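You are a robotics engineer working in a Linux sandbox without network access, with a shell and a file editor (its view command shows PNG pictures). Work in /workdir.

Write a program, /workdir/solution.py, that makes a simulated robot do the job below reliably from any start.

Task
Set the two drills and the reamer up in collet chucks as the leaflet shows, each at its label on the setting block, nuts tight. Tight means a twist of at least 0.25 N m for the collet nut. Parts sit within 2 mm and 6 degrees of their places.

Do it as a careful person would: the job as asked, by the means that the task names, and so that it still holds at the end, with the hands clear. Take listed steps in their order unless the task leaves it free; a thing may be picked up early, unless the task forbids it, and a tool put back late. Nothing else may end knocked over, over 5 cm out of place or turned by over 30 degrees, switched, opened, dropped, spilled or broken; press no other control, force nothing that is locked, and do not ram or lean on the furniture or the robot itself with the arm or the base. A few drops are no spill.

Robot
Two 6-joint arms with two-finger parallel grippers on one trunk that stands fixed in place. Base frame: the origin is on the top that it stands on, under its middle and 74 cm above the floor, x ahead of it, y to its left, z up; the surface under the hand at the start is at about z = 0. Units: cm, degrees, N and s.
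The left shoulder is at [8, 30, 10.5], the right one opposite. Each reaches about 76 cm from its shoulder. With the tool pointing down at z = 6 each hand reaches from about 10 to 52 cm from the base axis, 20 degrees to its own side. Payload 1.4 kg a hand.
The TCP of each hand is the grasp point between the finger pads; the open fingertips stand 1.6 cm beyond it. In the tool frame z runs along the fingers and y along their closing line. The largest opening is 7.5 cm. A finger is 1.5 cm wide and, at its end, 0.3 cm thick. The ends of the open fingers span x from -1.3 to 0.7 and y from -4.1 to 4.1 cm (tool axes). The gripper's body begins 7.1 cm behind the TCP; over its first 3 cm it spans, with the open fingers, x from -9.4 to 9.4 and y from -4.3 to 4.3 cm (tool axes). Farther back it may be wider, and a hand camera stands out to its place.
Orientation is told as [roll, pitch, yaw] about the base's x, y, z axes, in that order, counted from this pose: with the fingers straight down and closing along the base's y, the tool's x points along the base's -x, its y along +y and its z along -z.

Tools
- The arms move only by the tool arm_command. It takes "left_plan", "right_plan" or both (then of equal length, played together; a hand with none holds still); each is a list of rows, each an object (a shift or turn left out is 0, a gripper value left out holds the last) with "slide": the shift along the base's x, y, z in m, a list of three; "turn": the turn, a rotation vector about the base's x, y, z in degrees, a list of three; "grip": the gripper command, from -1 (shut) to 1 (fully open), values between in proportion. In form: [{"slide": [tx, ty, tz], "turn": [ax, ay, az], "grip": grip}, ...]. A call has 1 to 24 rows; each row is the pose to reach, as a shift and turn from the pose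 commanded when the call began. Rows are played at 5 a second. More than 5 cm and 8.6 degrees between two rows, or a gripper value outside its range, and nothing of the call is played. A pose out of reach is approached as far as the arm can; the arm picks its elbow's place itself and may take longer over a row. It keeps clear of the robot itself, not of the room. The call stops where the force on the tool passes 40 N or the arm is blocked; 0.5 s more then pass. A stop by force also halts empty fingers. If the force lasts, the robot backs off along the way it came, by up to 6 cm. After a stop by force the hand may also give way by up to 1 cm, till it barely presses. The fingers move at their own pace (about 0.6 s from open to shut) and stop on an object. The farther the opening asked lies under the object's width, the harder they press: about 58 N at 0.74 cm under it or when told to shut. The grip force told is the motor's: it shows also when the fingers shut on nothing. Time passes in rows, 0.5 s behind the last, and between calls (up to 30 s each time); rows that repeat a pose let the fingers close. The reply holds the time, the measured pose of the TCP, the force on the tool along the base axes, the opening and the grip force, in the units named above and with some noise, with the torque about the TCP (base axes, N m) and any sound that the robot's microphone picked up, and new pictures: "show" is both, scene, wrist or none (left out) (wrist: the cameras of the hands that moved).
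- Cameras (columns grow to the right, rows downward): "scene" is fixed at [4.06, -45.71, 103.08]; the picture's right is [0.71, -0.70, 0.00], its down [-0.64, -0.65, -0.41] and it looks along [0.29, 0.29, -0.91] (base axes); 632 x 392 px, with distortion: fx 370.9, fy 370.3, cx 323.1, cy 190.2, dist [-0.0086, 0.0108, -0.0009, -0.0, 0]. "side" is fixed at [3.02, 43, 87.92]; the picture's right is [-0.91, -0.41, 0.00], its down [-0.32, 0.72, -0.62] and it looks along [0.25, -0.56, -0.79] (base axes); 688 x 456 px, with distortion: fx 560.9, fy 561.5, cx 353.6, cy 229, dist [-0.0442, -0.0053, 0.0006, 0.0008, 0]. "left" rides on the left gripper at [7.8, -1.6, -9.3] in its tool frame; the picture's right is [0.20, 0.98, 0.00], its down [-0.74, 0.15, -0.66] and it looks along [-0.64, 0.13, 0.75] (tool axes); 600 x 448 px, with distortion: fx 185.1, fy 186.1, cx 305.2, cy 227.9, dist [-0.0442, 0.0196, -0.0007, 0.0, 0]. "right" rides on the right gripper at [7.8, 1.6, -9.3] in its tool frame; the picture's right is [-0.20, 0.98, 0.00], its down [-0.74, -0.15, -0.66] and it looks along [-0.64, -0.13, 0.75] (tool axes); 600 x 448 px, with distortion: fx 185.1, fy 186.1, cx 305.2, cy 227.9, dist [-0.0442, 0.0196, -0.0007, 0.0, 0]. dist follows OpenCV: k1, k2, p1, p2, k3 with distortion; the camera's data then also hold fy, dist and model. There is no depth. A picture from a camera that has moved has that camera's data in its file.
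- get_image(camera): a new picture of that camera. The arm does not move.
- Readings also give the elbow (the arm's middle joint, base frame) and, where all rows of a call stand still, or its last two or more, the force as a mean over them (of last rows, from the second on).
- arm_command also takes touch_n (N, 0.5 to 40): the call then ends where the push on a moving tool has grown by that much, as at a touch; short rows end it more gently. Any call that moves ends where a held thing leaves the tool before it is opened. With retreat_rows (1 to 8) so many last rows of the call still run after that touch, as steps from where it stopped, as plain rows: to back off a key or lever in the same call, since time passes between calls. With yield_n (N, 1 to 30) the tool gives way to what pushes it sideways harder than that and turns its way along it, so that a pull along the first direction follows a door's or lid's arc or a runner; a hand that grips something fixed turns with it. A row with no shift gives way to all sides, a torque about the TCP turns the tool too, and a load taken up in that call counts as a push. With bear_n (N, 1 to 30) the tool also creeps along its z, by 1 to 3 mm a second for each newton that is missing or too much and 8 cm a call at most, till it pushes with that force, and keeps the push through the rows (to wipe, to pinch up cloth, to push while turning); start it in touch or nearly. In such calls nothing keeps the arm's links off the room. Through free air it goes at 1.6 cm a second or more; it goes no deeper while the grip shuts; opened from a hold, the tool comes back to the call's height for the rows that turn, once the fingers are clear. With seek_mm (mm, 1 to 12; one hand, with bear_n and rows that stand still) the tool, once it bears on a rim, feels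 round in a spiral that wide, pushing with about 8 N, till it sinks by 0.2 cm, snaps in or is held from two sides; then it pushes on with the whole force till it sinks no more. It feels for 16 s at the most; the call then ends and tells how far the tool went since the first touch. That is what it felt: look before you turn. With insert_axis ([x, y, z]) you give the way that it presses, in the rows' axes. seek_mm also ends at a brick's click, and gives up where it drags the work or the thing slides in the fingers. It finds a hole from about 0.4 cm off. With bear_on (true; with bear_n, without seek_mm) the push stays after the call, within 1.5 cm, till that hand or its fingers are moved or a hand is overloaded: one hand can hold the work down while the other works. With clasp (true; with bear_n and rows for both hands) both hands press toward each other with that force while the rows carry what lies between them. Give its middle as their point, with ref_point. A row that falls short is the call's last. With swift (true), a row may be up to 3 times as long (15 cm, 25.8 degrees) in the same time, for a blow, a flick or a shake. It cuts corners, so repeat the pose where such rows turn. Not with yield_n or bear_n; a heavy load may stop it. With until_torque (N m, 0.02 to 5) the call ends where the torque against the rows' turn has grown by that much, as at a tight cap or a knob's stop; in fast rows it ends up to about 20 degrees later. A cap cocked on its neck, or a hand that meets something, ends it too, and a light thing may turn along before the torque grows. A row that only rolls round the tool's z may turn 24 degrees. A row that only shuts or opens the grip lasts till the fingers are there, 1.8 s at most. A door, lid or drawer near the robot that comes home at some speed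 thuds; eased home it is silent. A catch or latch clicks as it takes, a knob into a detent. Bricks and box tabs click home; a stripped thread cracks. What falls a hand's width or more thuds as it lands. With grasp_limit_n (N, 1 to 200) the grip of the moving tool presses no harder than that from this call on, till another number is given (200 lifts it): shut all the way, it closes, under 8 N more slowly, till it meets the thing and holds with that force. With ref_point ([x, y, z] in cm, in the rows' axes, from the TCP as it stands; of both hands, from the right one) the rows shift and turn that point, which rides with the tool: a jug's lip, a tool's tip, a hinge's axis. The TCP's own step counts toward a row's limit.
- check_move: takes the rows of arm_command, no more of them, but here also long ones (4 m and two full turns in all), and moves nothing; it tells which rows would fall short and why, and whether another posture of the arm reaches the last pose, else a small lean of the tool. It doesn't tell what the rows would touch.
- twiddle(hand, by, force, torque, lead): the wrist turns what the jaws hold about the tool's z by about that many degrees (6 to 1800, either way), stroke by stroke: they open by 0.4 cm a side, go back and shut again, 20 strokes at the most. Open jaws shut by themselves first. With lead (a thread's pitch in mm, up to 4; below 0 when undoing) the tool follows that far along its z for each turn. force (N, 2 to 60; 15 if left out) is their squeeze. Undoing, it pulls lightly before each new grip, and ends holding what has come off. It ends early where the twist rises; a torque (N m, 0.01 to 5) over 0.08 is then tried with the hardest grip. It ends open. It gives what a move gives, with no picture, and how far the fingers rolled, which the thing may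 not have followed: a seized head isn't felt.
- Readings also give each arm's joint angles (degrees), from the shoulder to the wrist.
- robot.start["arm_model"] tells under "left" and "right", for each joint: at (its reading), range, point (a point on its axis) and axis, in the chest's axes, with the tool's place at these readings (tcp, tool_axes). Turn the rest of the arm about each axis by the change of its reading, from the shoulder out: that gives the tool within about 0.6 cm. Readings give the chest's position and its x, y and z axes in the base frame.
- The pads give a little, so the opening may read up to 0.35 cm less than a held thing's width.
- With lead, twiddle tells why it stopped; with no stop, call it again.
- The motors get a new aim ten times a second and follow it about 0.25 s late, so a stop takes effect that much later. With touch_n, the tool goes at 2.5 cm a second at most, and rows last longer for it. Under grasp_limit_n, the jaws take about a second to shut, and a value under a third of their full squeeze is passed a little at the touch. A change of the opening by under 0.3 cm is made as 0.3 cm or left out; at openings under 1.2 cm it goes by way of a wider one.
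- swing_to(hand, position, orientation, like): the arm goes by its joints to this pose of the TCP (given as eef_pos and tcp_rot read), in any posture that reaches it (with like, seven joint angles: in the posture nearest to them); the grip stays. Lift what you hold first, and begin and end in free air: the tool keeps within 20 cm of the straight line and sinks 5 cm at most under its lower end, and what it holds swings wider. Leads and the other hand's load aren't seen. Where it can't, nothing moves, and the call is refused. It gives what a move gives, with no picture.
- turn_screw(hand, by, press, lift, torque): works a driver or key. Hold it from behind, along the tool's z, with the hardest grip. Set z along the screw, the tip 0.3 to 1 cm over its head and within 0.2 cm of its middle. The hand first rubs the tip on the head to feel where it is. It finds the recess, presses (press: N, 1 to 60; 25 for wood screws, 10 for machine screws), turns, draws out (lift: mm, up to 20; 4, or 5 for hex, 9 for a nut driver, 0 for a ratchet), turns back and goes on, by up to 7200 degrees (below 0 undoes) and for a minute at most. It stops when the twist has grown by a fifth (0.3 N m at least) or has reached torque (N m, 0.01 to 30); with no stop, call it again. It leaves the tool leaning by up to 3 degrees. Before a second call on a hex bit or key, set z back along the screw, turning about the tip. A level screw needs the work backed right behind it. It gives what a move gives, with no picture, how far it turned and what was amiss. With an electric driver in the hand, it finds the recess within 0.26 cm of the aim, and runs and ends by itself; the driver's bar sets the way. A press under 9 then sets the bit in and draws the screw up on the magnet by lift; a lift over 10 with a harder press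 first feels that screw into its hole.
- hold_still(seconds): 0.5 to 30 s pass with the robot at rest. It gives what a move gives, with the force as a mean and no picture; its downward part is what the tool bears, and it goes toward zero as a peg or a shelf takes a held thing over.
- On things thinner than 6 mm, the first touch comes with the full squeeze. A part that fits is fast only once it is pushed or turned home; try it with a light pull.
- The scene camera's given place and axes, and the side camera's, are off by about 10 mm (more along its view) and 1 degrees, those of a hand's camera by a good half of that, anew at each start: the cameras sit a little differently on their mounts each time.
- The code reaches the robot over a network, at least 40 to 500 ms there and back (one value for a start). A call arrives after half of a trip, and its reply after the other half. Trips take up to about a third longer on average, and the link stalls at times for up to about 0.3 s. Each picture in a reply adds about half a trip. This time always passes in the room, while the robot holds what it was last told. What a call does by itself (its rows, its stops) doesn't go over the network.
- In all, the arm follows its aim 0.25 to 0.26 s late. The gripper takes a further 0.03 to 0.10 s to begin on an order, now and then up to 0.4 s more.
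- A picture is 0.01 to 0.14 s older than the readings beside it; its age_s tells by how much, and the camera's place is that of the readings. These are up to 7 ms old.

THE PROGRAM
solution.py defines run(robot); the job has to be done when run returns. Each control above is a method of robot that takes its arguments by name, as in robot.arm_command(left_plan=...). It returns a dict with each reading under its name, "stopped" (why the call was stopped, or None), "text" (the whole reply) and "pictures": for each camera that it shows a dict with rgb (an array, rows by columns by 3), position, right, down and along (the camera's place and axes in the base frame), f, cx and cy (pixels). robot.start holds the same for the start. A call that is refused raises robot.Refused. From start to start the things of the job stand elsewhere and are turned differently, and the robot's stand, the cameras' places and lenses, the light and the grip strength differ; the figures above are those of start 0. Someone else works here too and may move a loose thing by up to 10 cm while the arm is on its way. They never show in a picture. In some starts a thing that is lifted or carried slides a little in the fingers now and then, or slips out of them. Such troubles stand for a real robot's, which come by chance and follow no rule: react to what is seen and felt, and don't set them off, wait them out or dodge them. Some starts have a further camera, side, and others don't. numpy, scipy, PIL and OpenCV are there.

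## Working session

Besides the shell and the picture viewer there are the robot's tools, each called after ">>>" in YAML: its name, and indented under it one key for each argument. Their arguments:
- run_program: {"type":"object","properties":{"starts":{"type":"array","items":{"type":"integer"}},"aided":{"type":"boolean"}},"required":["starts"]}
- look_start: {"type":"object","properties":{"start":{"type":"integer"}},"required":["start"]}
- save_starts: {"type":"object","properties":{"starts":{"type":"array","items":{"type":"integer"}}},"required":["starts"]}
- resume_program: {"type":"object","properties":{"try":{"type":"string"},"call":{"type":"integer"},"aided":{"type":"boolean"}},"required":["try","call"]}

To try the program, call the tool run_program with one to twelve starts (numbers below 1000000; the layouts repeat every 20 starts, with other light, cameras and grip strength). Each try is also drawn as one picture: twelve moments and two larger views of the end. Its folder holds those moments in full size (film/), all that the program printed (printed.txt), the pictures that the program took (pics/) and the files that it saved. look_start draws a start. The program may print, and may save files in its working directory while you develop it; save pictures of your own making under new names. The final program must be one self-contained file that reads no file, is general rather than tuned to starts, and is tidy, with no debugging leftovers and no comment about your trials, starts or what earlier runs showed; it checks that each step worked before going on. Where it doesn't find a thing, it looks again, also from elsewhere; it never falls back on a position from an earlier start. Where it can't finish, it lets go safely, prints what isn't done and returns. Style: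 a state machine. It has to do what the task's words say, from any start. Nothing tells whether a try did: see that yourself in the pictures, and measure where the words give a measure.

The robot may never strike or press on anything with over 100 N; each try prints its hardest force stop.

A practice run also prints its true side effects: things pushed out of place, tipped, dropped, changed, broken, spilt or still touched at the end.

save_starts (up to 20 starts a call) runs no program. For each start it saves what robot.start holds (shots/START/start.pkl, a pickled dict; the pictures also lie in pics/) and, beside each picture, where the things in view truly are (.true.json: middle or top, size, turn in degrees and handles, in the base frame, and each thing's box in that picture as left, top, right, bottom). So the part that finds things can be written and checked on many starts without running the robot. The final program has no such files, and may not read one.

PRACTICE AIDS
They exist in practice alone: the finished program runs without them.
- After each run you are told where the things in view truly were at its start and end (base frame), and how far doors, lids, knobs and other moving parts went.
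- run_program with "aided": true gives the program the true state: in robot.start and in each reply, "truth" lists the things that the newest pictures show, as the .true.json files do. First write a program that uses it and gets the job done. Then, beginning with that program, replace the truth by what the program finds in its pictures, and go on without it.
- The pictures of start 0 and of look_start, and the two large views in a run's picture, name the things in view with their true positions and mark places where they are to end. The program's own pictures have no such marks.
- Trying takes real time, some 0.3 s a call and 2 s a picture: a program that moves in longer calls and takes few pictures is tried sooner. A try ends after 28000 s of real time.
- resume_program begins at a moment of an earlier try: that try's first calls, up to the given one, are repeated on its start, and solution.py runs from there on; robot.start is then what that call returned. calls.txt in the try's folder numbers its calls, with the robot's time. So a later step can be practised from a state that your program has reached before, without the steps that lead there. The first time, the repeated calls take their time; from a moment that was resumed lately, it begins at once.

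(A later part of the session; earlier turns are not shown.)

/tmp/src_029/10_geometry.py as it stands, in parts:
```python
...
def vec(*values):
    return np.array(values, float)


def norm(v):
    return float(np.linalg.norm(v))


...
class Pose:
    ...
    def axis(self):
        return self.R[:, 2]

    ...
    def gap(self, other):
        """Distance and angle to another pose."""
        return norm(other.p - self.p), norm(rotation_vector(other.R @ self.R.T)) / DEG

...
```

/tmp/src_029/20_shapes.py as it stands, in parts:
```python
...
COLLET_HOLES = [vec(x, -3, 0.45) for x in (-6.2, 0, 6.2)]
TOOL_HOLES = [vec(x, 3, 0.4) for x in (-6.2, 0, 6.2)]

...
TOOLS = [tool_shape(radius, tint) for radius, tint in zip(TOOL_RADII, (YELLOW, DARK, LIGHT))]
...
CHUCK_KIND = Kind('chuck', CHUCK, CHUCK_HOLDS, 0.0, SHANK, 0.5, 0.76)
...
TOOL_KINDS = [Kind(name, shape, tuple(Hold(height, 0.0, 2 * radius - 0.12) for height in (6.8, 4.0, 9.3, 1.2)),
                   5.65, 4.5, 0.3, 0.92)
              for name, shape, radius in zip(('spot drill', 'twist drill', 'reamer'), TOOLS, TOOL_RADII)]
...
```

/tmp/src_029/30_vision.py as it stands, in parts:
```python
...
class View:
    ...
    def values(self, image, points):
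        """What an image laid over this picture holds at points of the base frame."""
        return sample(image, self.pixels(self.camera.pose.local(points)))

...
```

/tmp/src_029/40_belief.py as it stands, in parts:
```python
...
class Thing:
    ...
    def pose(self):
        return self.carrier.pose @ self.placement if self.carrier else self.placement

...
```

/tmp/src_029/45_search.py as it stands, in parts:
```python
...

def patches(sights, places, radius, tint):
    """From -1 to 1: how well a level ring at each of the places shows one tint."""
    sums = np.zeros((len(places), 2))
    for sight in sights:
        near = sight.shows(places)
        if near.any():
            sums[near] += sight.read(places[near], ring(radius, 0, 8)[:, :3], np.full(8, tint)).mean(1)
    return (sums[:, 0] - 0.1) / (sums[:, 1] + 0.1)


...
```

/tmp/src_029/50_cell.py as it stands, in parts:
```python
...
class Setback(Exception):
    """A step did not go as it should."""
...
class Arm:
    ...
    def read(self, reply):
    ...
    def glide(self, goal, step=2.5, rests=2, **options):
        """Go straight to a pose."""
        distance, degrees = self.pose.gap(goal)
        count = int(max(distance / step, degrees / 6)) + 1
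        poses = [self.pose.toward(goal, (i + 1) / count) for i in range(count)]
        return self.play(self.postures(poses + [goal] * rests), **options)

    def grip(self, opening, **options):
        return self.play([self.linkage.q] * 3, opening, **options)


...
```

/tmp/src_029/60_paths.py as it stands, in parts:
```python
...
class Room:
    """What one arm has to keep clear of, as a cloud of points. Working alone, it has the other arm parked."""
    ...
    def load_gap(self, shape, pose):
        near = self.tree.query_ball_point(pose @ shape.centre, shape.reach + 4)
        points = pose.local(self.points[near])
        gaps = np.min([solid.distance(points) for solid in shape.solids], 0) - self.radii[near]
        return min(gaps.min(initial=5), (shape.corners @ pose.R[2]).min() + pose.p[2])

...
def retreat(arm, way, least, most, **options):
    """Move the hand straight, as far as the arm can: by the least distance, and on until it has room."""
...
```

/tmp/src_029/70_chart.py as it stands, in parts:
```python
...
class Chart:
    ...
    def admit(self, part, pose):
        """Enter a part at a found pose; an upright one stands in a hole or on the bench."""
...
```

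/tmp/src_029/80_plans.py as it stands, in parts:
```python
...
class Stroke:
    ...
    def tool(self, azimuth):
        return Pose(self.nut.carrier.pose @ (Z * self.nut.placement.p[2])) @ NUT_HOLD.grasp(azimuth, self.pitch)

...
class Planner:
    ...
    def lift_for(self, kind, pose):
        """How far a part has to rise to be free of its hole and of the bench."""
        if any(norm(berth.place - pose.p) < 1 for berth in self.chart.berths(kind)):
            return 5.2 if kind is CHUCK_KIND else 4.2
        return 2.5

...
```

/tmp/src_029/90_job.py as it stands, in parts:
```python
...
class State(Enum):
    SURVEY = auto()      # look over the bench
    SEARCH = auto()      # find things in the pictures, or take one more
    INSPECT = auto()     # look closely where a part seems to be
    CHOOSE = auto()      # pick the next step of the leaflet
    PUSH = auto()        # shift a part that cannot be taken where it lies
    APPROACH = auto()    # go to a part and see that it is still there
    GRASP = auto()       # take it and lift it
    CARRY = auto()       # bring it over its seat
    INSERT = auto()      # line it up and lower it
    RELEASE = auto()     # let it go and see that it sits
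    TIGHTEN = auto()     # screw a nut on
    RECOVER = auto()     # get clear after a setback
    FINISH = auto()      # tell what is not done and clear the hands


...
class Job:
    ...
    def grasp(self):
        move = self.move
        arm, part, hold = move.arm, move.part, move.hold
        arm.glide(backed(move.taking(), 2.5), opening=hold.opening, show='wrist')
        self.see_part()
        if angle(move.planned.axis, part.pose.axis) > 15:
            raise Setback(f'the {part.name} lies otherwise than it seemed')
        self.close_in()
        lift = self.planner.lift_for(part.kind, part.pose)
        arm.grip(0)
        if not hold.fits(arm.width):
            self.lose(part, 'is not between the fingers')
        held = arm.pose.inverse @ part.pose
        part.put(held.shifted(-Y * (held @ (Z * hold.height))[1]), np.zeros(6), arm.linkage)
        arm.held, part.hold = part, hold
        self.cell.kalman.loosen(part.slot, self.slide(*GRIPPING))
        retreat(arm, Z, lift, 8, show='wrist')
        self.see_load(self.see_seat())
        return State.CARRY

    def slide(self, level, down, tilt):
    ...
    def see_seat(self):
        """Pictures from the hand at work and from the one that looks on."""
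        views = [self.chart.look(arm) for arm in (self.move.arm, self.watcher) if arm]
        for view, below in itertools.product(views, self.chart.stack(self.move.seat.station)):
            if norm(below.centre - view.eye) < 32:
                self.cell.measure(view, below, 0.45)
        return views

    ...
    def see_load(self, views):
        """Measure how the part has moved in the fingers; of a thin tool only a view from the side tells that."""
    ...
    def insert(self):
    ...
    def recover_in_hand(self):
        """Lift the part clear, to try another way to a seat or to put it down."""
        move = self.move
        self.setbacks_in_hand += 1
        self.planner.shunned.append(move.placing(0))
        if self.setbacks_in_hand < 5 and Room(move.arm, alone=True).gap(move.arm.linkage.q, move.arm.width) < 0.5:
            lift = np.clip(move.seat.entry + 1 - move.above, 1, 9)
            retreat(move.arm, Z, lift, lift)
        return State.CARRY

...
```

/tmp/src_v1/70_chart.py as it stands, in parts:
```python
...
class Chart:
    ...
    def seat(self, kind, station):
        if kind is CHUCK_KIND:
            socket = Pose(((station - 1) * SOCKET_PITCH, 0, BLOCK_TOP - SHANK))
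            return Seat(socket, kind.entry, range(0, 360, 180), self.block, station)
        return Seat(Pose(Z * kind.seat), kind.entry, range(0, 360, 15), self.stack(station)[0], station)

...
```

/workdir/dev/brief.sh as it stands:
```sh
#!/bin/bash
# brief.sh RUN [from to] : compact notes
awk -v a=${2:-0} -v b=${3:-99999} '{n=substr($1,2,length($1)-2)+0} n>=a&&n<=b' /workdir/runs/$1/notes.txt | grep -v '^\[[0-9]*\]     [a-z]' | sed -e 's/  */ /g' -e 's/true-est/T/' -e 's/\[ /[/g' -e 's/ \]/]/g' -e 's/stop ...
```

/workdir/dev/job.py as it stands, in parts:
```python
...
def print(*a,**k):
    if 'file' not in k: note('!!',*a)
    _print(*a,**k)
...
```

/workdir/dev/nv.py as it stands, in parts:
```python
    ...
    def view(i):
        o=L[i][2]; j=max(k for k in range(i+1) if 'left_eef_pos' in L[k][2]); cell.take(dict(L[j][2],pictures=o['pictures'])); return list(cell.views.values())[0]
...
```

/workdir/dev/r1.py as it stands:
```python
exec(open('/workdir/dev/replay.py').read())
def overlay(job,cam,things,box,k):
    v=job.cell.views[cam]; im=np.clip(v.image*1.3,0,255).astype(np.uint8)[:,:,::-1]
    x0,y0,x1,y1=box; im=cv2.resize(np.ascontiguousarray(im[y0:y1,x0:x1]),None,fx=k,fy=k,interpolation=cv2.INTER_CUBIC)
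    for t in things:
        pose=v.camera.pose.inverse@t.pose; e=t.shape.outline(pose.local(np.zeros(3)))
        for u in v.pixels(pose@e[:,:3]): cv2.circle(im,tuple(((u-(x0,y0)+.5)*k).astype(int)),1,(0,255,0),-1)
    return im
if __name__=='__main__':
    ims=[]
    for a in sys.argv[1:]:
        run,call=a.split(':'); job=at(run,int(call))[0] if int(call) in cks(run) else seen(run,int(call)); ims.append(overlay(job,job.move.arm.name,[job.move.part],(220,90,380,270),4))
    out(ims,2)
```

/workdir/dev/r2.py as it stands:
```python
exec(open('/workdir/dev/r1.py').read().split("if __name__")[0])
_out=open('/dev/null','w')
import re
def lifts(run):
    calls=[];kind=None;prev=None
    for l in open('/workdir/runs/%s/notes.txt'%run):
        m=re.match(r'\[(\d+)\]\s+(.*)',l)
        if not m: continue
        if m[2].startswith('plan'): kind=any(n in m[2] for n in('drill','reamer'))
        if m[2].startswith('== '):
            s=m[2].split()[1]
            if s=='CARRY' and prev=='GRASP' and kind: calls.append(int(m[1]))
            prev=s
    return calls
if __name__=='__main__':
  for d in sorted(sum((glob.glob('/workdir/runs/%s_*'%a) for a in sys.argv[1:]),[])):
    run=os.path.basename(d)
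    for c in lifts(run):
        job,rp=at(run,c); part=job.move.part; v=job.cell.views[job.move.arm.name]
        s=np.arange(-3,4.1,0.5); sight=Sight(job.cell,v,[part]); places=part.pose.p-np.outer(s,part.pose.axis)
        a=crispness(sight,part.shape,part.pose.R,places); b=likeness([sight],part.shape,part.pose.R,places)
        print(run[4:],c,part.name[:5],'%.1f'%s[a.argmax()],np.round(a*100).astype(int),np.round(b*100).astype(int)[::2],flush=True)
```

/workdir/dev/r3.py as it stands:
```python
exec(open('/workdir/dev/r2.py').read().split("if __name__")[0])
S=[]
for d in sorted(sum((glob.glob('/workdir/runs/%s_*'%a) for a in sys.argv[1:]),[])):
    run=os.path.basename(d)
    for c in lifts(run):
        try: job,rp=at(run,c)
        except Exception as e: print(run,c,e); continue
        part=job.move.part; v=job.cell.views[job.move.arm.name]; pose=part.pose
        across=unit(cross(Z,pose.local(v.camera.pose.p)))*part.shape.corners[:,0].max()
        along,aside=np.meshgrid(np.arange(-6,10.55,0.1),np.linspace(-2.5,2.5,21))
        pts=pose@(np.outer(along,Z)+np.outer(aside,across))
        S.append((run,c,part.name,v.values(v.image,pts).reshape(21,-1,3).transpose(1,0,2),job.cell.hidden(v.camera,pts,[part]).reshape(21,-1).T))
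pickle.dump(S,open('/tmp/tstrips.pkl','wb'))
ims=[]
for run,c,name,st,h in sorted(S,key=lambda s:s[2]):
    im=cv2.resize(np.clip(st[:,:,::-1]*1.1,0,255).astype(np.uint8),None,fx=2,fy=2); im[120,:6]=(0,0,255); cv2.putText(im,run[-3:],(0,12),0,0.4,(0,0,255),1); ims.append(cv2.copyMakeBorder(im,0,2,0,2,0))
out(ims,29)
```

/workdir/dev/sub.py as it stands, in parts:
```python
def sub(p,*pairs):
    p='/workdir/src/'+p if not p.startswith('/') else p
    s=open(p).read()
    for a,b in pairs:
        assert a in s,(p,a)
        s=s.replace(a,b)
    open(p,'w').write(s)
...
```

View /workdir/v/o.png

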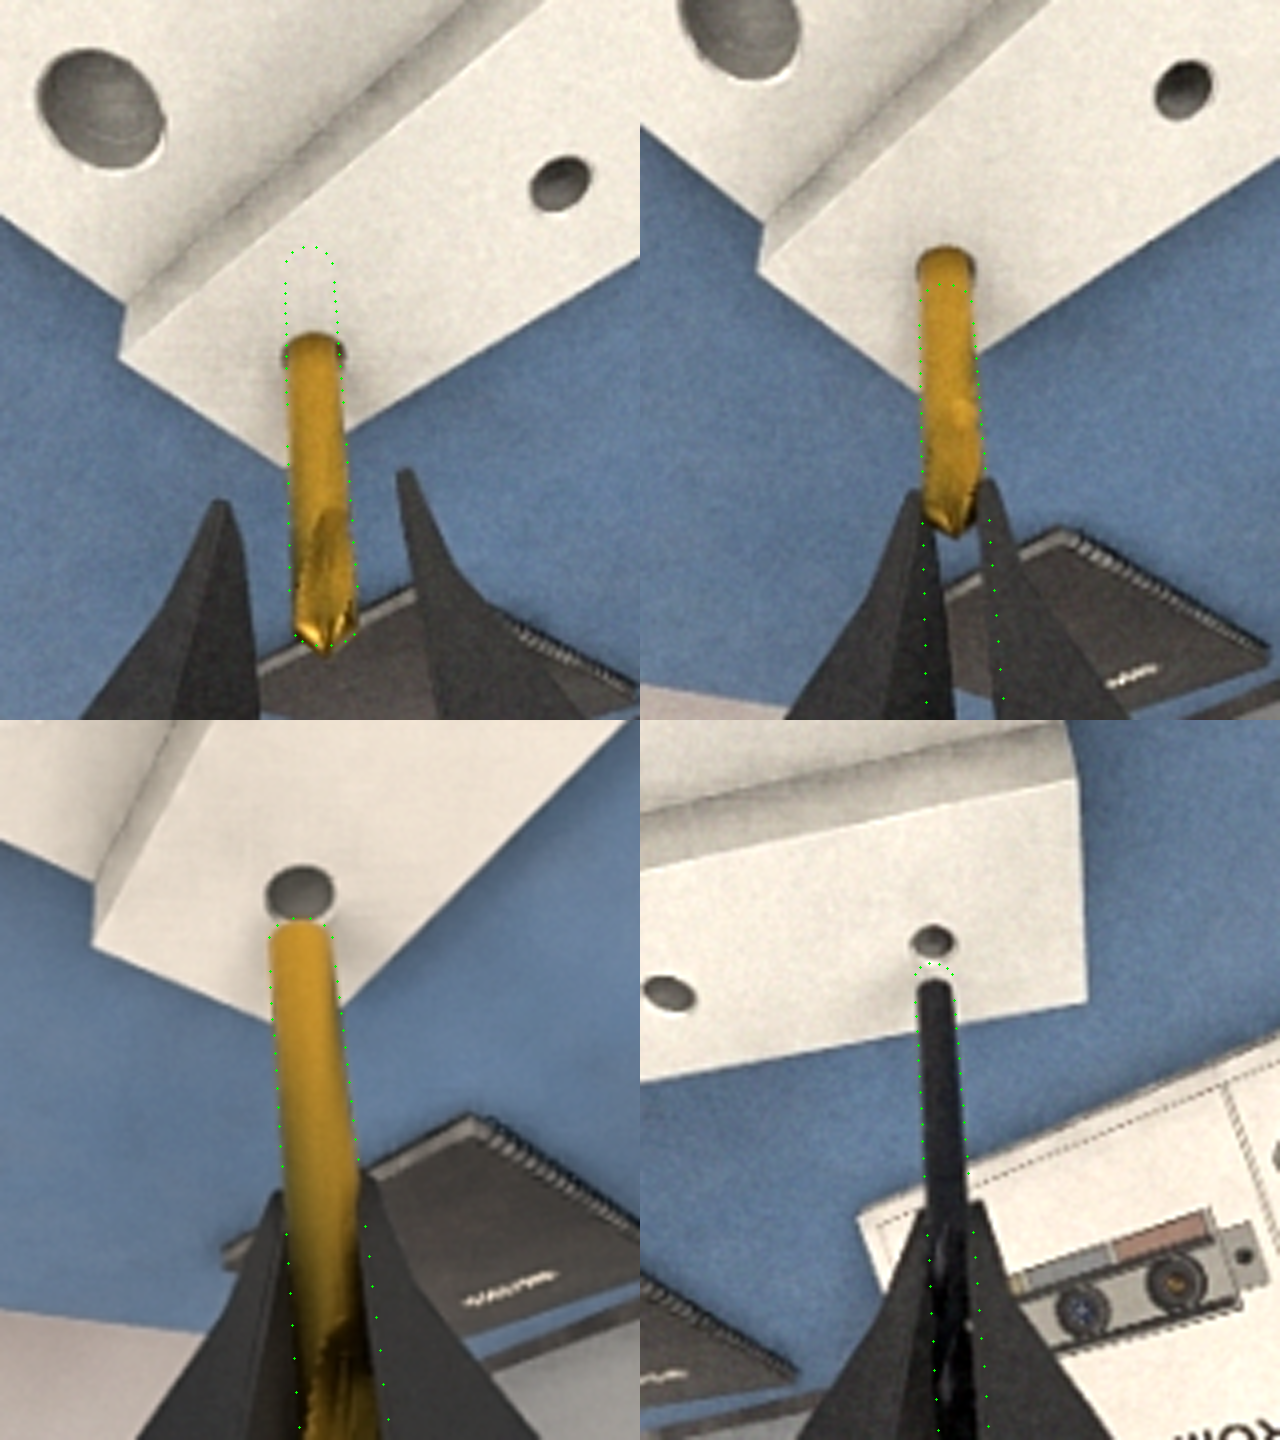

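```bash
cd /workdir; sed -i '1s/.*/exec(open("\/workdir\/dev\/r2.py").read().rsplit("if __name__",1)[0])/' dev/r3.py; python3 dev/r3.py 029 027 026 024 2>&1 | tail -5
```

```text
(no output)
```

View /workdir/v/o.png

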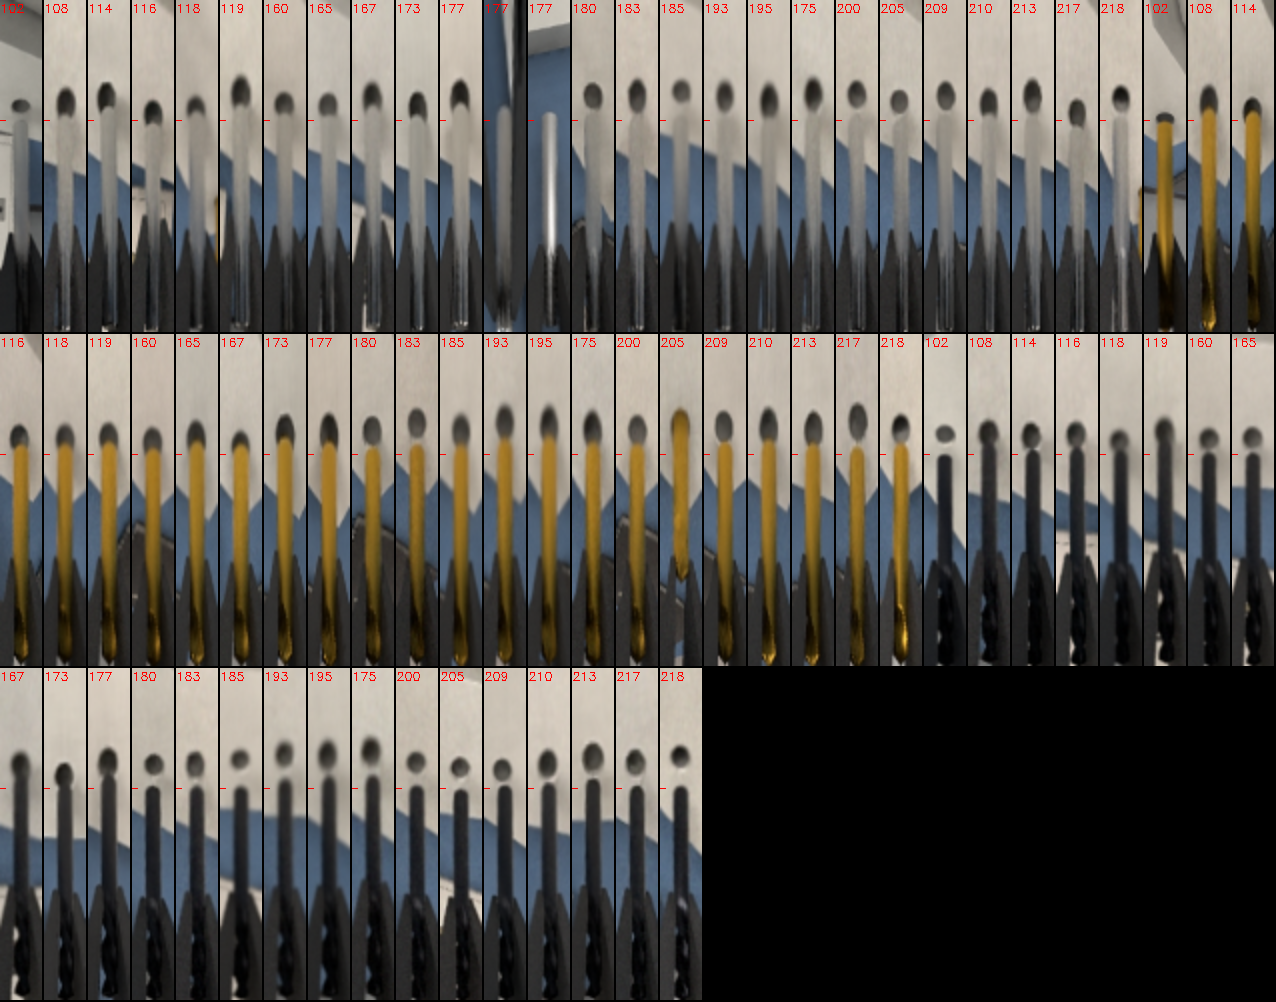

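```bash
cd /workdir; cat > dev/r4.py <<'E'
exec(open("/workdir/dev/r2.py").read().rsplit("if __name__",1)[0])
def dev(view,a,mouth):
    colours=np.log(view.values(view.image,np.linspace(a,mouth,30))+10)
    return np.linalg.norm(colours-colours[0],axis=1).max()
R={}
for d in sorted(sum((glob.glob('/workdir/runs/%s_*'%a) for a in sys.argv[1:]),[])):
    run=os.path.basename(d)
    for c in lifts(run):
        c0=max(k for k in cks(run) if k<c); job,rp=at(run,c0); part=job.move.part
        if part.pose.axis[2]<0.95: continue
        mouth=part.pose@(3*Z); v=job.cell.views.get(job.move.arm.name)
        inh=dev(v,part.pose@(6*Z),mouth) if v else -1
        job,rp=at(run,c); part=job.move.part; v=job.cell.views[job.move.arm.name]
        R.setdefault(part.name,[]).append((run[-3:],dev(v,part.pose@Z,mouth),inh))
for k,v in R.items():
    print(k); print(' '.join('%s:%.2f'%(a,b) for a,b,c in v)); print(' in hole',np.sort([c for a,b,c in v]))
E
python3 dev/r4.py 029 027 026 024 2>&1 | tail -12
```

```text
reamer
102:0.86 108:1.74 114:1.84 116:1.36 118:0.13 119:1.72 160:1.30 165:1.06 167:0.98 173:1.14 177:0.26 180:0.89 183:0.99 185:1.12 193:1.13 195:1.35 175:1.58 200:0.86 205:0.91 209:0.81 210:1.66 213:0.97 217:1.15 218:0.51
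 in hole [0.08 0.1  0.11 0.14 0.14 0.15 0.15 0.15 0.16 0.16 0.17 0.18 0.18 0.19 0.21 0.21 0.26 0.28 0.28 0.29 0.32 0.32 0.36 0.46]
twist drill
102:2.66 108:0.14 114:1.02 116:1.07 118:1.13 119:0.16 160:1.49 165:1.79 167:0.32 173:0.13 177:0.40 180:2.37 183:2.35 185:2.41 193:2.24 195:1.71 175:2.21 200:2.10 205:2.62 209:2.25 210:2.04 213:2.04 217:2.25 218:2.67
 in hole [0.19 0.2  0.29 0.32 0.34 0.36 0.37 0.39 0.39 0.42 0.43 0.43 0.44 0.46 0.48 0.53 0.55 0.57 0.62 0.65 0.65 0.69 0.86 1.13]
spot drill
102:0.99 108:1.35 114:0.88 116:1.17 118:1.06 119:0.96 160:1.01 165:1.22 167:0.33 173:1.48 177:1.58 180:0.95 183:1.31 185:1.04 193:1.13 195:1.08 175:1.29 200:0.93 205:0.32 209:0.97 210:1.08 213:1.00 217:0.99 218:1.46
 in hole [0.15 0.15 0.18 0.22 0.23 0.23 0.25 0.26 0.27 0.27 0.27 0.28 0.29 0.3  0.3  0.3  0.3  0.31 0.33 0.35 0.38 0.41 0.42 0.5 ]
```

```bash
cd /workdir; sed -i 's/colours=np.log(view.values(view.image,np.linspace(a,mouth,30))+10)/colours=np.log(view.values(view.image,np.linspace(a,mouth,30))+80)/; s/part.pose@(6\*Z)/part.pose@(5.5*Z)/' dev/r4.py; python3 dev/r4.py 029 027 2>&1 | tail -12
```

```text
reamer
180:0.53 183:0.59 185:0.65 193:0.67 195:0.78 175:0.87 200:0.53 205:0.55 209:0.49 210:0.92 213:0.59 217:0.68 218:0.33
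 in hole [0.06 0.1  0.11 0.12 0.13 0.14 0.15 0.16 0.16 0.17 0.22 0.23 0.29]
twist drill
180:1.32 183:1.32 185:1.36 193:1.25 195:0.87 175:1.20 200:1.17 205:1.48 209:1.24 210:1.16 213:1.11 217:1.28 218:1.52
 in hole [0.06 0.07 0.09 0.1  0.11 0.14 0.14 0.15 0.15 0.2  0.22 0.24 0.57]
spot drill
180:0.54 183:0.68 185:0.59 193:0.64 195:0.62 175:0.73 200:0.52 205:0.18 209:0.55 210:0.62 213:0.57 217:0.57 218:0.81
 in hole [0.1  0.13 0.14 0.14 0.15 0.16 0.16 0.16 0.17 0.18 0.18 0.2  0.2 ]
```

```bash
cd /workdir; cat > /tmp/t.py <<'E'
import sys; sys.path.insert(0,'/workdir/dev')
from sub import *
sub('45_search.py',("def patches(",'''def drawn(view, tool, mouth):
    """Whether a lifted tool is out of its hole: its colour ends before the hole's mouth."""
    colours = np.log(view.values(view.image, np.linspace(tool.pose @ Z, mouth, 30)) + 80)
    return np.linalg.norm(colours - colours[0], axis=1).max() > 0.27


def patches('''))
sub('20_shapes.py',("TOOL_HOLES = [vec(x, 3, 0.4) for x in (-6.2, 0, 6.2)]","TOOL_HOLES, TOOL_HOLE_DEPTH = [vec(x, 3, 0.4) for x in (-6.2, 0, 6.2)], 3.0"))
sub('80_plans.py',("return 5.2 if kind is CHUCK_KIND else 4.2","return 5.2 if kind is CHUCK_KIND else 4.7 if kind in TOOL_KINDS else 4.2"))
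sub('90_job.py',("""    GRASP = auto()       # take it and lift it
""","""    GRASP = auto()       # shut the fingers on it
    LIFT = auto()        # raise it and see that it has come along
"""),
("""        lift = self.planner.lift_for(part.kind, part.pose)
        arm.grip(0)""","""        arm.grip(0)"""),
("""        retreat(arm, Z, lift, 8, show='wrist')
        self.see_load(self.see_seat())
        return State.CARRY
""","""        return State.LIFT

    def lift(self):
        arm, part = self.move.arm, self.move.part
        taken, stood = arm.pose, part.pose
        height = self.planner.lift_for(part.kind, stood)
        retreat(arm, Z, height, 8, show='wrist')
        views, in_hole = self.see_seat(), part.shape in TOOLS and height > TOOL_HOLE_DEPTH
        if in_hole and self.setbacks < 4 and not drawn(views[0], part, stood @ (Z * TOOL_HOLE_DEPTH)):
            arm.glide(taken, 0.5, touch_n=6)
            arm.held = None
            self.chart.admit(part, stood)
            raise Setback(f'the {part.name} has slid through the fingers and stayed in its hole')
        self.see_load(views)
        if Room(arm, alone=True).load_gap(part.shape, part.pose) < 0.6:
            retreat(arm, Z, 0, 4)
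        return State.CARRY
"""),
("""        if self.setbacks_in_hand < 5 and Room(move.arm, alone=True).gap(move.arm.linkage.q, move.arm.width) < 0.5:
            lift = np.clip(move.seat.entry + 1 - move.above, 1, 9)
            retreat(move.arm, Z, lift, lift)
""","""        if self.setbacks_in_hand < 5:
            tight = Room(move.arm, alone=True).gap(move.arm.linkage.q, move.arm.width) < 0.5
            lift = np.clip(move.seat.entry + 1 - move.above, 2.5, 9 if tight else 2.5)
            retreat(move.arm, Z, lift, lift)
"""))
E
python3 /tmp/t.py; for r in 175 200 218 213; do echo == $r; grep -n '!!' runs/029_start$r/notes.txt; done; W=160 dev/brief.sh 029_start175 30 75 | grep -v "load\|resemb\|peer"
```

```text
== 175
102:[48] !! approach: the chuck is not where it was
185:[81] !! grasp: the hand does not get to the chuck
251:[126] !! approach: the small collet is not where it was
465:[322] !! approach: the nut is not where it was
562:[344] !! grasp: the hand does not get to the nut
== 200
238:[130] !! grasp: the hand does not get to the chuck
== 218
31:[14] !! grasp: the chuck is not between the fingers
149:[66] !! approach: the chuck is not where it was
== 213
73:[29] !! approach: the chuck is not where it was
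[30] grip p [31.5 -25.75 8.61] w 5.26 F [-0.49 -0.27 -0.83] T [-0.04 0.01 0.01]
[31] track r chuck [31.27 -25.75 5.27] yaw -89.3 tilt 0.1 T [-0.27 -0.75 0.03] yaw -91.0 tilt 0 sup 0.62 len 410 off 0.8
[31] == CHOOSE t=153
[31] plan left chuck [26.15 31.45 4.5] yaw -9.0 tilt 0.0 T [0.45 -0.55 0.] yaw 26.0 tilt 0 -> 1 pitch 35 tilt 35
[31] == APPROACH t=153
[33] track l chuck [26.46 31.77 4.56] yaw 26.3 tilt 2.6 T [0.14 -0.87 -0.06] yaw 26.0 tilt 0 sup 0.54 len 390 off 1.8
[33] == CHOOSE t=160
[33] plan left chuck [26.46 31.77 4.56] yaw 26.3 tilt 2.6 T [0.14 -0.87 -0.06] yaw 26.0 tilt 0 -> 1 pitch 35 tilt 33
[33] == APPROACH t=160
[34] track l chuck [26.31 31.85 4.61] yaw 27.4 tilt 1.1 T [0.29 -0.95 -0.11] yaw 26.0 tilt 0 sup 0.63 len 410 off 1.1
[34] == GRASP t=163
[35] track l chuck [26.32 31.82 4.68] yaw 27.6 tilt 1.1 T [0.28 -0.92 -0.18] yaw 26.0 tilt 0 sup 0.67 len 455 off 2.3
[36] play p [26.28 31.66 8.09] w 5.29 F [0.22 -0.49 0.58] T [0.04 0.01 0.02]
[37] grip p [26.28 31.65 8.1] w 3.13 F [0.03 -0.22 0.18] T [0.01 0. -0.02]
[38] track l chuck [25.62 31.72 6.76] yaw 27.6 tilt 3.3 T [0.28 -0.82 -0.26] yaw 26.0 tilt 2 sup 0.66 len 414 off 2.0
[38] == CARRY t=170
[39] track l chuck [31.33 -16.28 10.28] yaw -89.2 tilt 1.6 T [-0.23 -0.62 0.02] yaw -91.0 tilt 1 sup 0.61 len 420 off 1.3
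[39] == INSERT t=176
[45] stopped: row 14 (left hand): the force on the tool changed by as much as was asked; the 
[45] play p [31.22 -17.12 8.63] w 3.13 F [0.8 -3.2 -1.3] T [0.01 -0.04 -0.03]
[45] == RELEASE t=186
[46] grip p [31.2 -17.15 8.69] w 5.24 F [-0.41 0.56 -0.71] T [0. 0.02 0.01]
[47] track l chuck [31.3 -17.29 5.28] yaw -88.5 tilt 0.3 T [-0.3 -0.71 0.02] yaw -91.0 tilt 0 sup 0.61 len 353 off 1.6
[47] == CHOOSE t=189
[47] plan left chuck [52.37 10.02 2.26] yaw 75.7 tilt 91.1 T [-0.17 -0.92 0.14] yaw 76.0 tilt 90 -> None pitch 118 tilt 39
[47] == APPROACH t=189
[48] track l chuck [52.5 9.83 2.23] yaw 71.9 tilt 91.9 T [-0.3 -0.73 0.17] yaw 76.0 tilt 90 sup 0.55 len 222 off 0.8
[48] !! approach: the chuck is not where it was
[48] == RECOVER t=209
[51] grip p [50.25 13.88 7.67] w 7.5 F [0.3 -0.07 0.44] T [0. 0.08 -0.03]
[54] hints [array([32.6 , -29.6 , 5.78]), array([32.6 , -21.2 , 5.78])]
[54] == SEARCH t=220
[54] == INSPECT t=220
[58] examine [52.5 9.83 3.5] 2 0.12 chuck [53.4 10.43 2.1] tilt 90
[64] examine [53.4 10.43 2.1] 4 0.16 chuck [53.1 10.43 2.1] tilt 90
[64] accept chuck [52.33 10.05 2.29] yaw 75.4 tilt 91.9 T [-0.13 -0.95 0.11] yaw 76.0 tilt 90 0.0
[64] == SEARCH t=279
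[64] == CHOOSE t=279
[64] plan left chuck [52.33 10.05 2.29] yaw 75.4 tilt 91.9 T [-0.13 -0.95 0.11] yaw 76.0 tilt 90 -> None pitch 118 tilt 26
[64] == APPROACH t=279
[68] track l chuck [52.43 10.04 2.33] yaw 75.4 tilt 91.9 T [-0.23 -0.94 0.07] yaw 76.0 tilt 90 sup 0.50 len 242 off 1.7
[68] == GRASP t=323
[69] track l chuck [52.58 10.06 2.33] yaw 76.1 tilt 92.4 T [-0.38 -0.96 0.07] yaw 76.0 tilt 90 sup 0.66 len 220 off 0.4
[70] play p [52.7 10.19 2.48] w 6.71 F [-2.02 0.68 0.02] T [-0.01 0.02 -0.03]
[71] grip p [52.8 10.13 2.44] w 4.88 F [-1.64 0.24 0.07] T [0.02 -0.07 -0.04]
[72] track l chuck [52. 10.4 7.38] yaw 67.3 tilt 100.2 T [-0.3 -0.9 0.02] yaw 74.0 tilt 92 sup 0.55 len 227 off 2.1
[72] == CARRY t=330
[73] watch None
[73] track l chuck [18.74 21.46 4.42] yaw 135.5 tilt 89.7 T [-0.04 -0.96 -0.32] yaw 141.0 tilt 81 NOFIT
[73] track l chuck [18.71 21.44 4.42] yaw 135.8 tilt 89.7 T [-0.01 -0.94 -0.32] yaw 141.0 tilt 81 sup 0.49 len 228 off 1.5
[73] == INSERT t=336
[74] stopped: row 2 (left hand): the force on the tool changed by as much as was asked; the c
[74] play p [18.91 21.63 4.41] w 4.88 F [-0.5 -2. 2.] T [0.16 0.11 0.02]
[74] == RELEASE t=339
[75] grip p [18.95 21.61 4.42] w 6.67 F [-0.49 -0.37 0.65] T [-0.02 0.01 0.02]
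```

```bash
cd /workdir; W=160 dev/brief.sh 029_start175 75 100 | grep -v "load\|peer"; echo; W=160 dev/brief.sh 029_start175 338 360 | grep -v "load\|peer"; echo; W=160 dev/brief.sh 029_start200 124 140 | grep -v "load\|peer"; echo;  W=160 dev/brief.sh 029_start218 9 24 | grep -v "load\|peer"
```

```text
[75] grip p [18.95 21.61 4.42] w 6.67 F [-0.49 -0.37 0.65] T [-0.02 0.01 0.02]
[76] track l chuck [19.07 20.03 2.46] yaw 139.3 tilt 88.7 T [0.03 -1.03 -0.06] yaw 131.0 tilt 90 sup 0.54 len 314 off 3.6
[76] resemblance chuck 0.48
[76] == CHOOSE t=342
[76] plan left chuck [19.07 20.03 2.46] yaw 139.3 tilt 88.7 T [0.03 -1.03 -0.06] yaw 131.0 tilt 90 -> 0 pitch 53 tilt 36
[76] == APPROACH t=342
[77] track l chuck [18.92 19.79 2.63] yaw 133.0 tilt 89.9 T [0.18 -0.79 -0.23] yaw 131.0 tilt 90 sup 0.50 len 398 off 2.8
[77] resemblance chuck 0.41
[77] == GRASP t=347
[78] track l chuck [18.95 19.83 2.59] yaw 128.3 tilt 90.6 T [0.15 -0.83 -0.19] yaw 131.0 tilt 90 sup 0.57 len 394 off 0.9
[78] resemblance chuck 0.4
[79] stopped: row 7 (left hand): the force on the tool changed by as much as was asked; the c
[79] play p [20.53 21.64 4.41] w 5.26 F [1.51 1.44 8.53] T [0.02 0.04 -0.01]
[80] stopped: row 6 (left hand): the force on the tool changed by as much as was asked; the c
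[80] play p [20.38 21.59 4.36] w 5.26 F [2.45 0.3 9.1] T [-0.04 0.04 0.01]
[81] stopped: row 6 (left hand): the force on the tool changed by as much as was asked; the c
[81] play p [20.36 21.49 4.38] w 5.26 F [2.13 1.36 8.57] T [0.01 0.04 0.]
[81] !! grasp: the hand does not get to the chuck
[81] == RECOVER t=355
[82] grip p [20.42 21.53 4.31] w 6.46 F [-0.65 -0.13 0.34] T [0.01 0.02 0.03]
[83] == CHOOSE t=358
[83] plan left chuck [18.95 19.83 2.59] yaw 128.3 tilt 90.6 T [0.15 -0.83 -0.19] yaw 131.0 tilt 90 -> 0 pitch 75 tilt 16
[83] == APPROACH t=358
[84] track l chuck [18.88 19.82 2.59] yaw 126.2 tilt 90.9 T [0.22 -0.82 -0.19] yaw 131.0 tilt 90 sup 0.45 len 340 off 2.2
[84] resemblance chuck 0.38
[84] == GRASP t=360
[85] track l chuck [18.86 19.84 2.57] yaw 125.8 tilt 91.0 T [0.24 -0.84 -0.17] yaw 131.0 tilt 90 sup 0.48 len 359 off 1.7
[85] resemblance chuck 0.36
[86] play p [21.27 21.97 2.8] w 5.26 F [0.46 0.14 0.56] T [0. 0.01 0.]
[87] grip p [21.29 21.98 2.79] w 3.13 F [0.47 0.48 0.4] T [0. -0.02 -0.04]
[88] track l chuck [19.32 20.12 4.32] yaw 149.7 tilt 86.3 T [0.28 -0.82 -0.22] yaw 150.0 tilt 85 sup 0.57 len 326 off 2.0
[88] == CARRY t=368
[91] watch [-18.25 -9.07 10.53]
[93] track l chuck [31.13 -8.55 10.6] yaw 91.5 tilt 0.5 T [-0.23 -0.65 -0.1] yaw 88.0 tilt 1 sup 0.61 len 323 off 1.0
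[93] track r chuck [31.12 -8.48 10.55] yaw 92.1 tilt 0.7 T [-0.22 -0.72 -0.05] yaw 88.0 tilt 1 sup 0.65 len 218 off 0.8
[93] == INSERT t=381
[97] track l chuck [31.28 -8.63 9.83] yaw 90.1 tilt 0.4 T [-0.18 -0.67 -0.03] yaw 88.0 tilt 1 sup 0.58 len 343 off 1.2
[97] track r chuck [31.28 -8.63 9.83] yaw 90.1 tilt 0.4 T [-0.18 -0.67 -0.03] yaw 88.0 tilt 1 NOFIT
[97] track r chuck [31.36 -8.56 9.74] yaw 90.1 tilt 1.7 T [-0.26 -0.74 0.06] yaw 88.0 tilt 1 sup 0.59 len 229 off 1.4
[99] track l chuck [31.07 -8.75 9.59] yaw 92.8 tilt 1.9 T [-0.27 -0.65 -0.09] yaw 89.0 tilt 1 sup 0.63 len 345 off 2.7
[99] track r chuck [31.07 -8.74 9.59] yaw 92.8 tilt 1.9 T [-0.27 -0.66 -0.09] yaw 89.0 tilt 1 sup 0.50 len 200 off 0.9

[339] examine [15.99 23.62 2.03] 2 0.72 nut [16.59 23.92 1.25] tilt 0
[339] accept nut [16.66 23.92 1.24] yaw 0.0 tilt 0.0 T [0.24 -0.72 0.06] yaw 9.0 tilt 0 0.27
[339] == SEARCH t=1030
[339] == CHOOSE t=1030
[339] plan right nut [16.66 23.92 1.24] yaw 0.0 tilt 0.0 T [0.24 -0.72 0.06] yaw 9.0 tilt 0 -> 0 pitch 25 tilt 25
[339] == APPROACH t=1030
[340] track r nut [16.6 23.89 1.24] yaw 0.0 tilt 0.0 T [0.3 -0.69 0.06] yaw 9.0 tilt 0 sup 0.69 len 205 off 0.9
[340] resemblance nut 0.76
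[340] == GRASP t=1038
[341] track r nut [16.56 23.89 1.24] yaw -0.0 tilt 0.0 T [0.34 -0.69 0.06] yaw 9.0 tilt 0 sup 0.64 len 232 off 0.8
[341] resemblance nut 0.78
[342] play p [16.24 23.09 3.48] w 6.19 F [-0.9 -1.8 0.2] T [-0.02 -0.01 0.04]
[343] play p [16.24 23.09 3.49] w 6.19 F [-0.7 -2.5 -0.9] T [-0.02 -0.02 -0.03]
[344] play p [16.24 23.09 3.49] w 6.19 F [0.2 -2.3 0.7] T [0.02 0.04 0.03]
[344] !! grasp: the hand does not get to the nut
[344] == RECOVER t=1043
[345] grip p [16.34 23.06 3.26] w 7.4 F [0.32 2.05 0.22] T [-0.03 0. 0.01]
[346] == CHOOSE t=1046
[346] plan right nut [16.56 23.89 1.24] yaw -0.0 tilt 0.0 T [0.34 -0.69 0.06] yaw 9.0 tilt 0 -> 0 pitch 35 tilt 35
[346] == APPROACH t=1046
[347] track r nut [16.57 23.89 1.25] yaw 0.0 tilt 0.0 T [0.33 -0.69 0.05] yaw 9.0 tilt 0 sup 0.61 len 199 off 0.8
[347] resemblance nut 0.78
[347] == GRASP t=1049
[348] track r nut [16.55 23.87 1.25] yaw 0.0 tilt 0.1 T [0.35 -0.67 0.05] yaw 9.0 tilt 0 sup 0.56 len 204 off 2.6
[348] resemblance nut 0.73
[349] play p [16.76 23.47 2.12] w 6.19 F [-0.39 -1.17 0.19] T [-0.02 0.04 0.02]
[350] grip p [16.73 23.54 2.06] w 4.06 F [-0.94 -2.91 0.01] T [0.02 -0.01 -0.03]
[351] track r nut [16.56 23.81 3.57] yaw 0.0 tilt 1.2 T [0.34 -0.71 -0.17] yaw 9.0 tilt 1 sup 0.74 len 133 off 2.1
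[351] == CARRY t=1056
[352] track r nut [30.98 -8.58 19.7] yaw -92.8 tilt 0.5 T [-0.28 -0.72 -0.] yaw -84.0 tilt 1 sup 0.76 len 128 off 1.0
[352] == INSERT t=1061
[355] stopped: row 22 (right hand): the force on the tool changed by as much as was asked; the
[355] play p [30.88 -8.87 11.35] w 4.06 F [0.4 -0.3 0.3] T [0.11 0.1 0.06]
[355] == RELEASE t=1069
[356] grip p [30.87 -8.87 11.34] w 6.17 F [0.09 0.3 -0.13] T [0.01 -0.03 -0.01]
[357] track r nut [31.28 -8.74 10.63] yaw -88.2 tilt 0.1 T [-0.28 -0.76 -0.03] yaw -84.0 tilt 0 sup 0.60 len 186 off 1.3
[357] == CHOOSE t=1072
[357] == TIGHTEN t=1072

[124] grip p [18.41 17.41 4.36] w 6.69 F [-0.08 0.18 -0.25] T [0. -0.01 -0.02]
[125] track l chuck [18.53 17.81 2.49] yaw -49.6 tilt 88.5 T [-0.43 -0.91 -0.09] yaw -43.0 tilt 90 sup 0.56 len 305 off 3.0
[125] resemblance chuck 0.54
[125] == CHOOSE t=399
[125] plan left chuck [18.53 17.81 2.49] yaw -49.6 tilt 88.5 T [-0.43 -0.91 -0.09] yaw -43.0 tilt 90 -> 0 pitch 45 tilt 43
[125] == APPROACH t=399
[126] track l chuck [18.37 17.45 2.48] yaw -44.8 tilt 89.9 T [-0.27 -0.55 -0.08] yaw -43.0 tilt 90 sup 0.54 len 393 off 1.0
[126] resemblance chuck 0.46
[126] == GRASP t=404
[127] track l chuck [18.37 17.44 2.45] yaw -44.7 tilt 89.9 T [-0.27 -0.54 -0.05] yaw -43.0 tilt 90 sup 0.51 len 438 off 1.5
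[127] resemblance chuck 0.41
[128] stopped: row 5 (left hand): the force on the tool changed by as much as was asked; the c
[128] play p [21.01 20.24 3.32] w 5.29 F [-1.5 0.1 0.6] T [-0.02 -0.02 -0.01]
[129] stopped: row 3 (left hand): the force on the tool changed by as much as was asked; the c
[129] play p [20.94 20.14 3.3] w 5.29 F [0. 0.2 0.2] T [-0.03 0.01 -0.01]
[130] stopped: row 3 (left hand): the force on the tool changed by as much as was asked; the c
[130] play p [20.86 20.11 3.31] w 5.29 F [-0.6 -0.3 1.] T [0.03 -0.04 0.01]
[130] !! grasp: the hand does not get to the chuck
[130] == RECOVER t=411
[131] grip p [20.87 20.06 3.31] w 6.49 F [-0.75 0.04 0.46] T [0.03 -0.06 -0.01]
[132] == CHOOSE t=414
[132] plan left chuck [18.37 17.44 2.45] yaw -44.7 tilt 89.9 T [-0.27 -0.54 -0.05] yaw -43.0 tilt 90 -> 0 pitch 75 tilt 21
[132] == APPROACH t=414
[133] track l chuck [18.31 17.5 2.44] yaw -42.5 tilt 90.2 T [-0.21 -0.6 -0.04] yaw -43.0 tilt 90 sup 0.68 len 312 off 0.4
[133] resemblance chuck 0.46
[133] == GRASP t=417
[134] track l chuck [18.32 17.47 2.46] yaw -42.8 tilt 90.1 T [-0.22 -0.57 -0.06] yaw -43.0 tilt 90 sup 0.64 len 352 off 1.8
[134] resemblance chuck 0.41
[135] play p [20.54 19.72 2.96] w 5.29 F [-0.15 0.14 0.54] T [0.01 0.02 -0.01]
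[136] grip p [20.56 19.69 2.9] w 3.17 F [0.47 0.83 0.68] T [0.01 0.02 -0.01]
[137] track l chuck [18.88 17.91 2.99] yaw -113.8 tilt 65.8 T [-0.28 -0.41 -0.19] yaw -109.0 tilt 66 sup 0.53 len 352 off 2.0
[137] == CARRY t=424
[140] watch [-18.92 -9.02 7.48]

[9] hints []
[9] == SEARCH t=25
[9] == CHOOSE t=25
[9] plan right chuck [42.35 4.75 4.5] yaw 60.0 tilt 0.0 T [0.15 -0.55 0.5] yaw -126.0 tilt 3 -> 2 pitch 25 tilt 25
[9] == APPROACH t=25
[11] track r chuck [42.83 4.91 4.51] yaw 58.9 tilt 5.4 T [-0.33 -0.71 0.49] yaw -126.0 tilt 3 sup 0.47 len 373 off 3.4
[11] resemblance chuck 0.58
[11] == GRASP t=47
[12] track r chuck [42.17 4.54 4.42] yaw 56.5 tilt 5.2 T [0.33 -0.34 0.58] yaw -126.0 tilt 3 sup 0.69 len 449 off 4.0
[12] resemblance chuck 0.47
[13] play p [42.36 4.59 7.73] w 5.26 F [-0.83 -1.07 -0.04] T [-0.03 -0.03 -0.02]
[14] grip p [42.29 4.58 7.62] w 0.0 F [0.83 0.88 0.3] T [-0.03 0.01 -0.01]
[14] !! grasp: the chuck is not between the fingers
[14] == RECOVER t=53
[17] grip p [42.25 4.49 7.56] w 1.2 F [-0.96 -0.84 -0.26] T [0. 0.03 0.]
[21] hints [array([48.8, -4.4, 1.]), array([62. , -3.8, 1.]), array([54.8, -6.2, 1.]), array([53. , 0.4, 1.]), array([60.8, 5.2, 1.])]
[21] == SEARCH t=66
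[21] == INSPECT t=66
```

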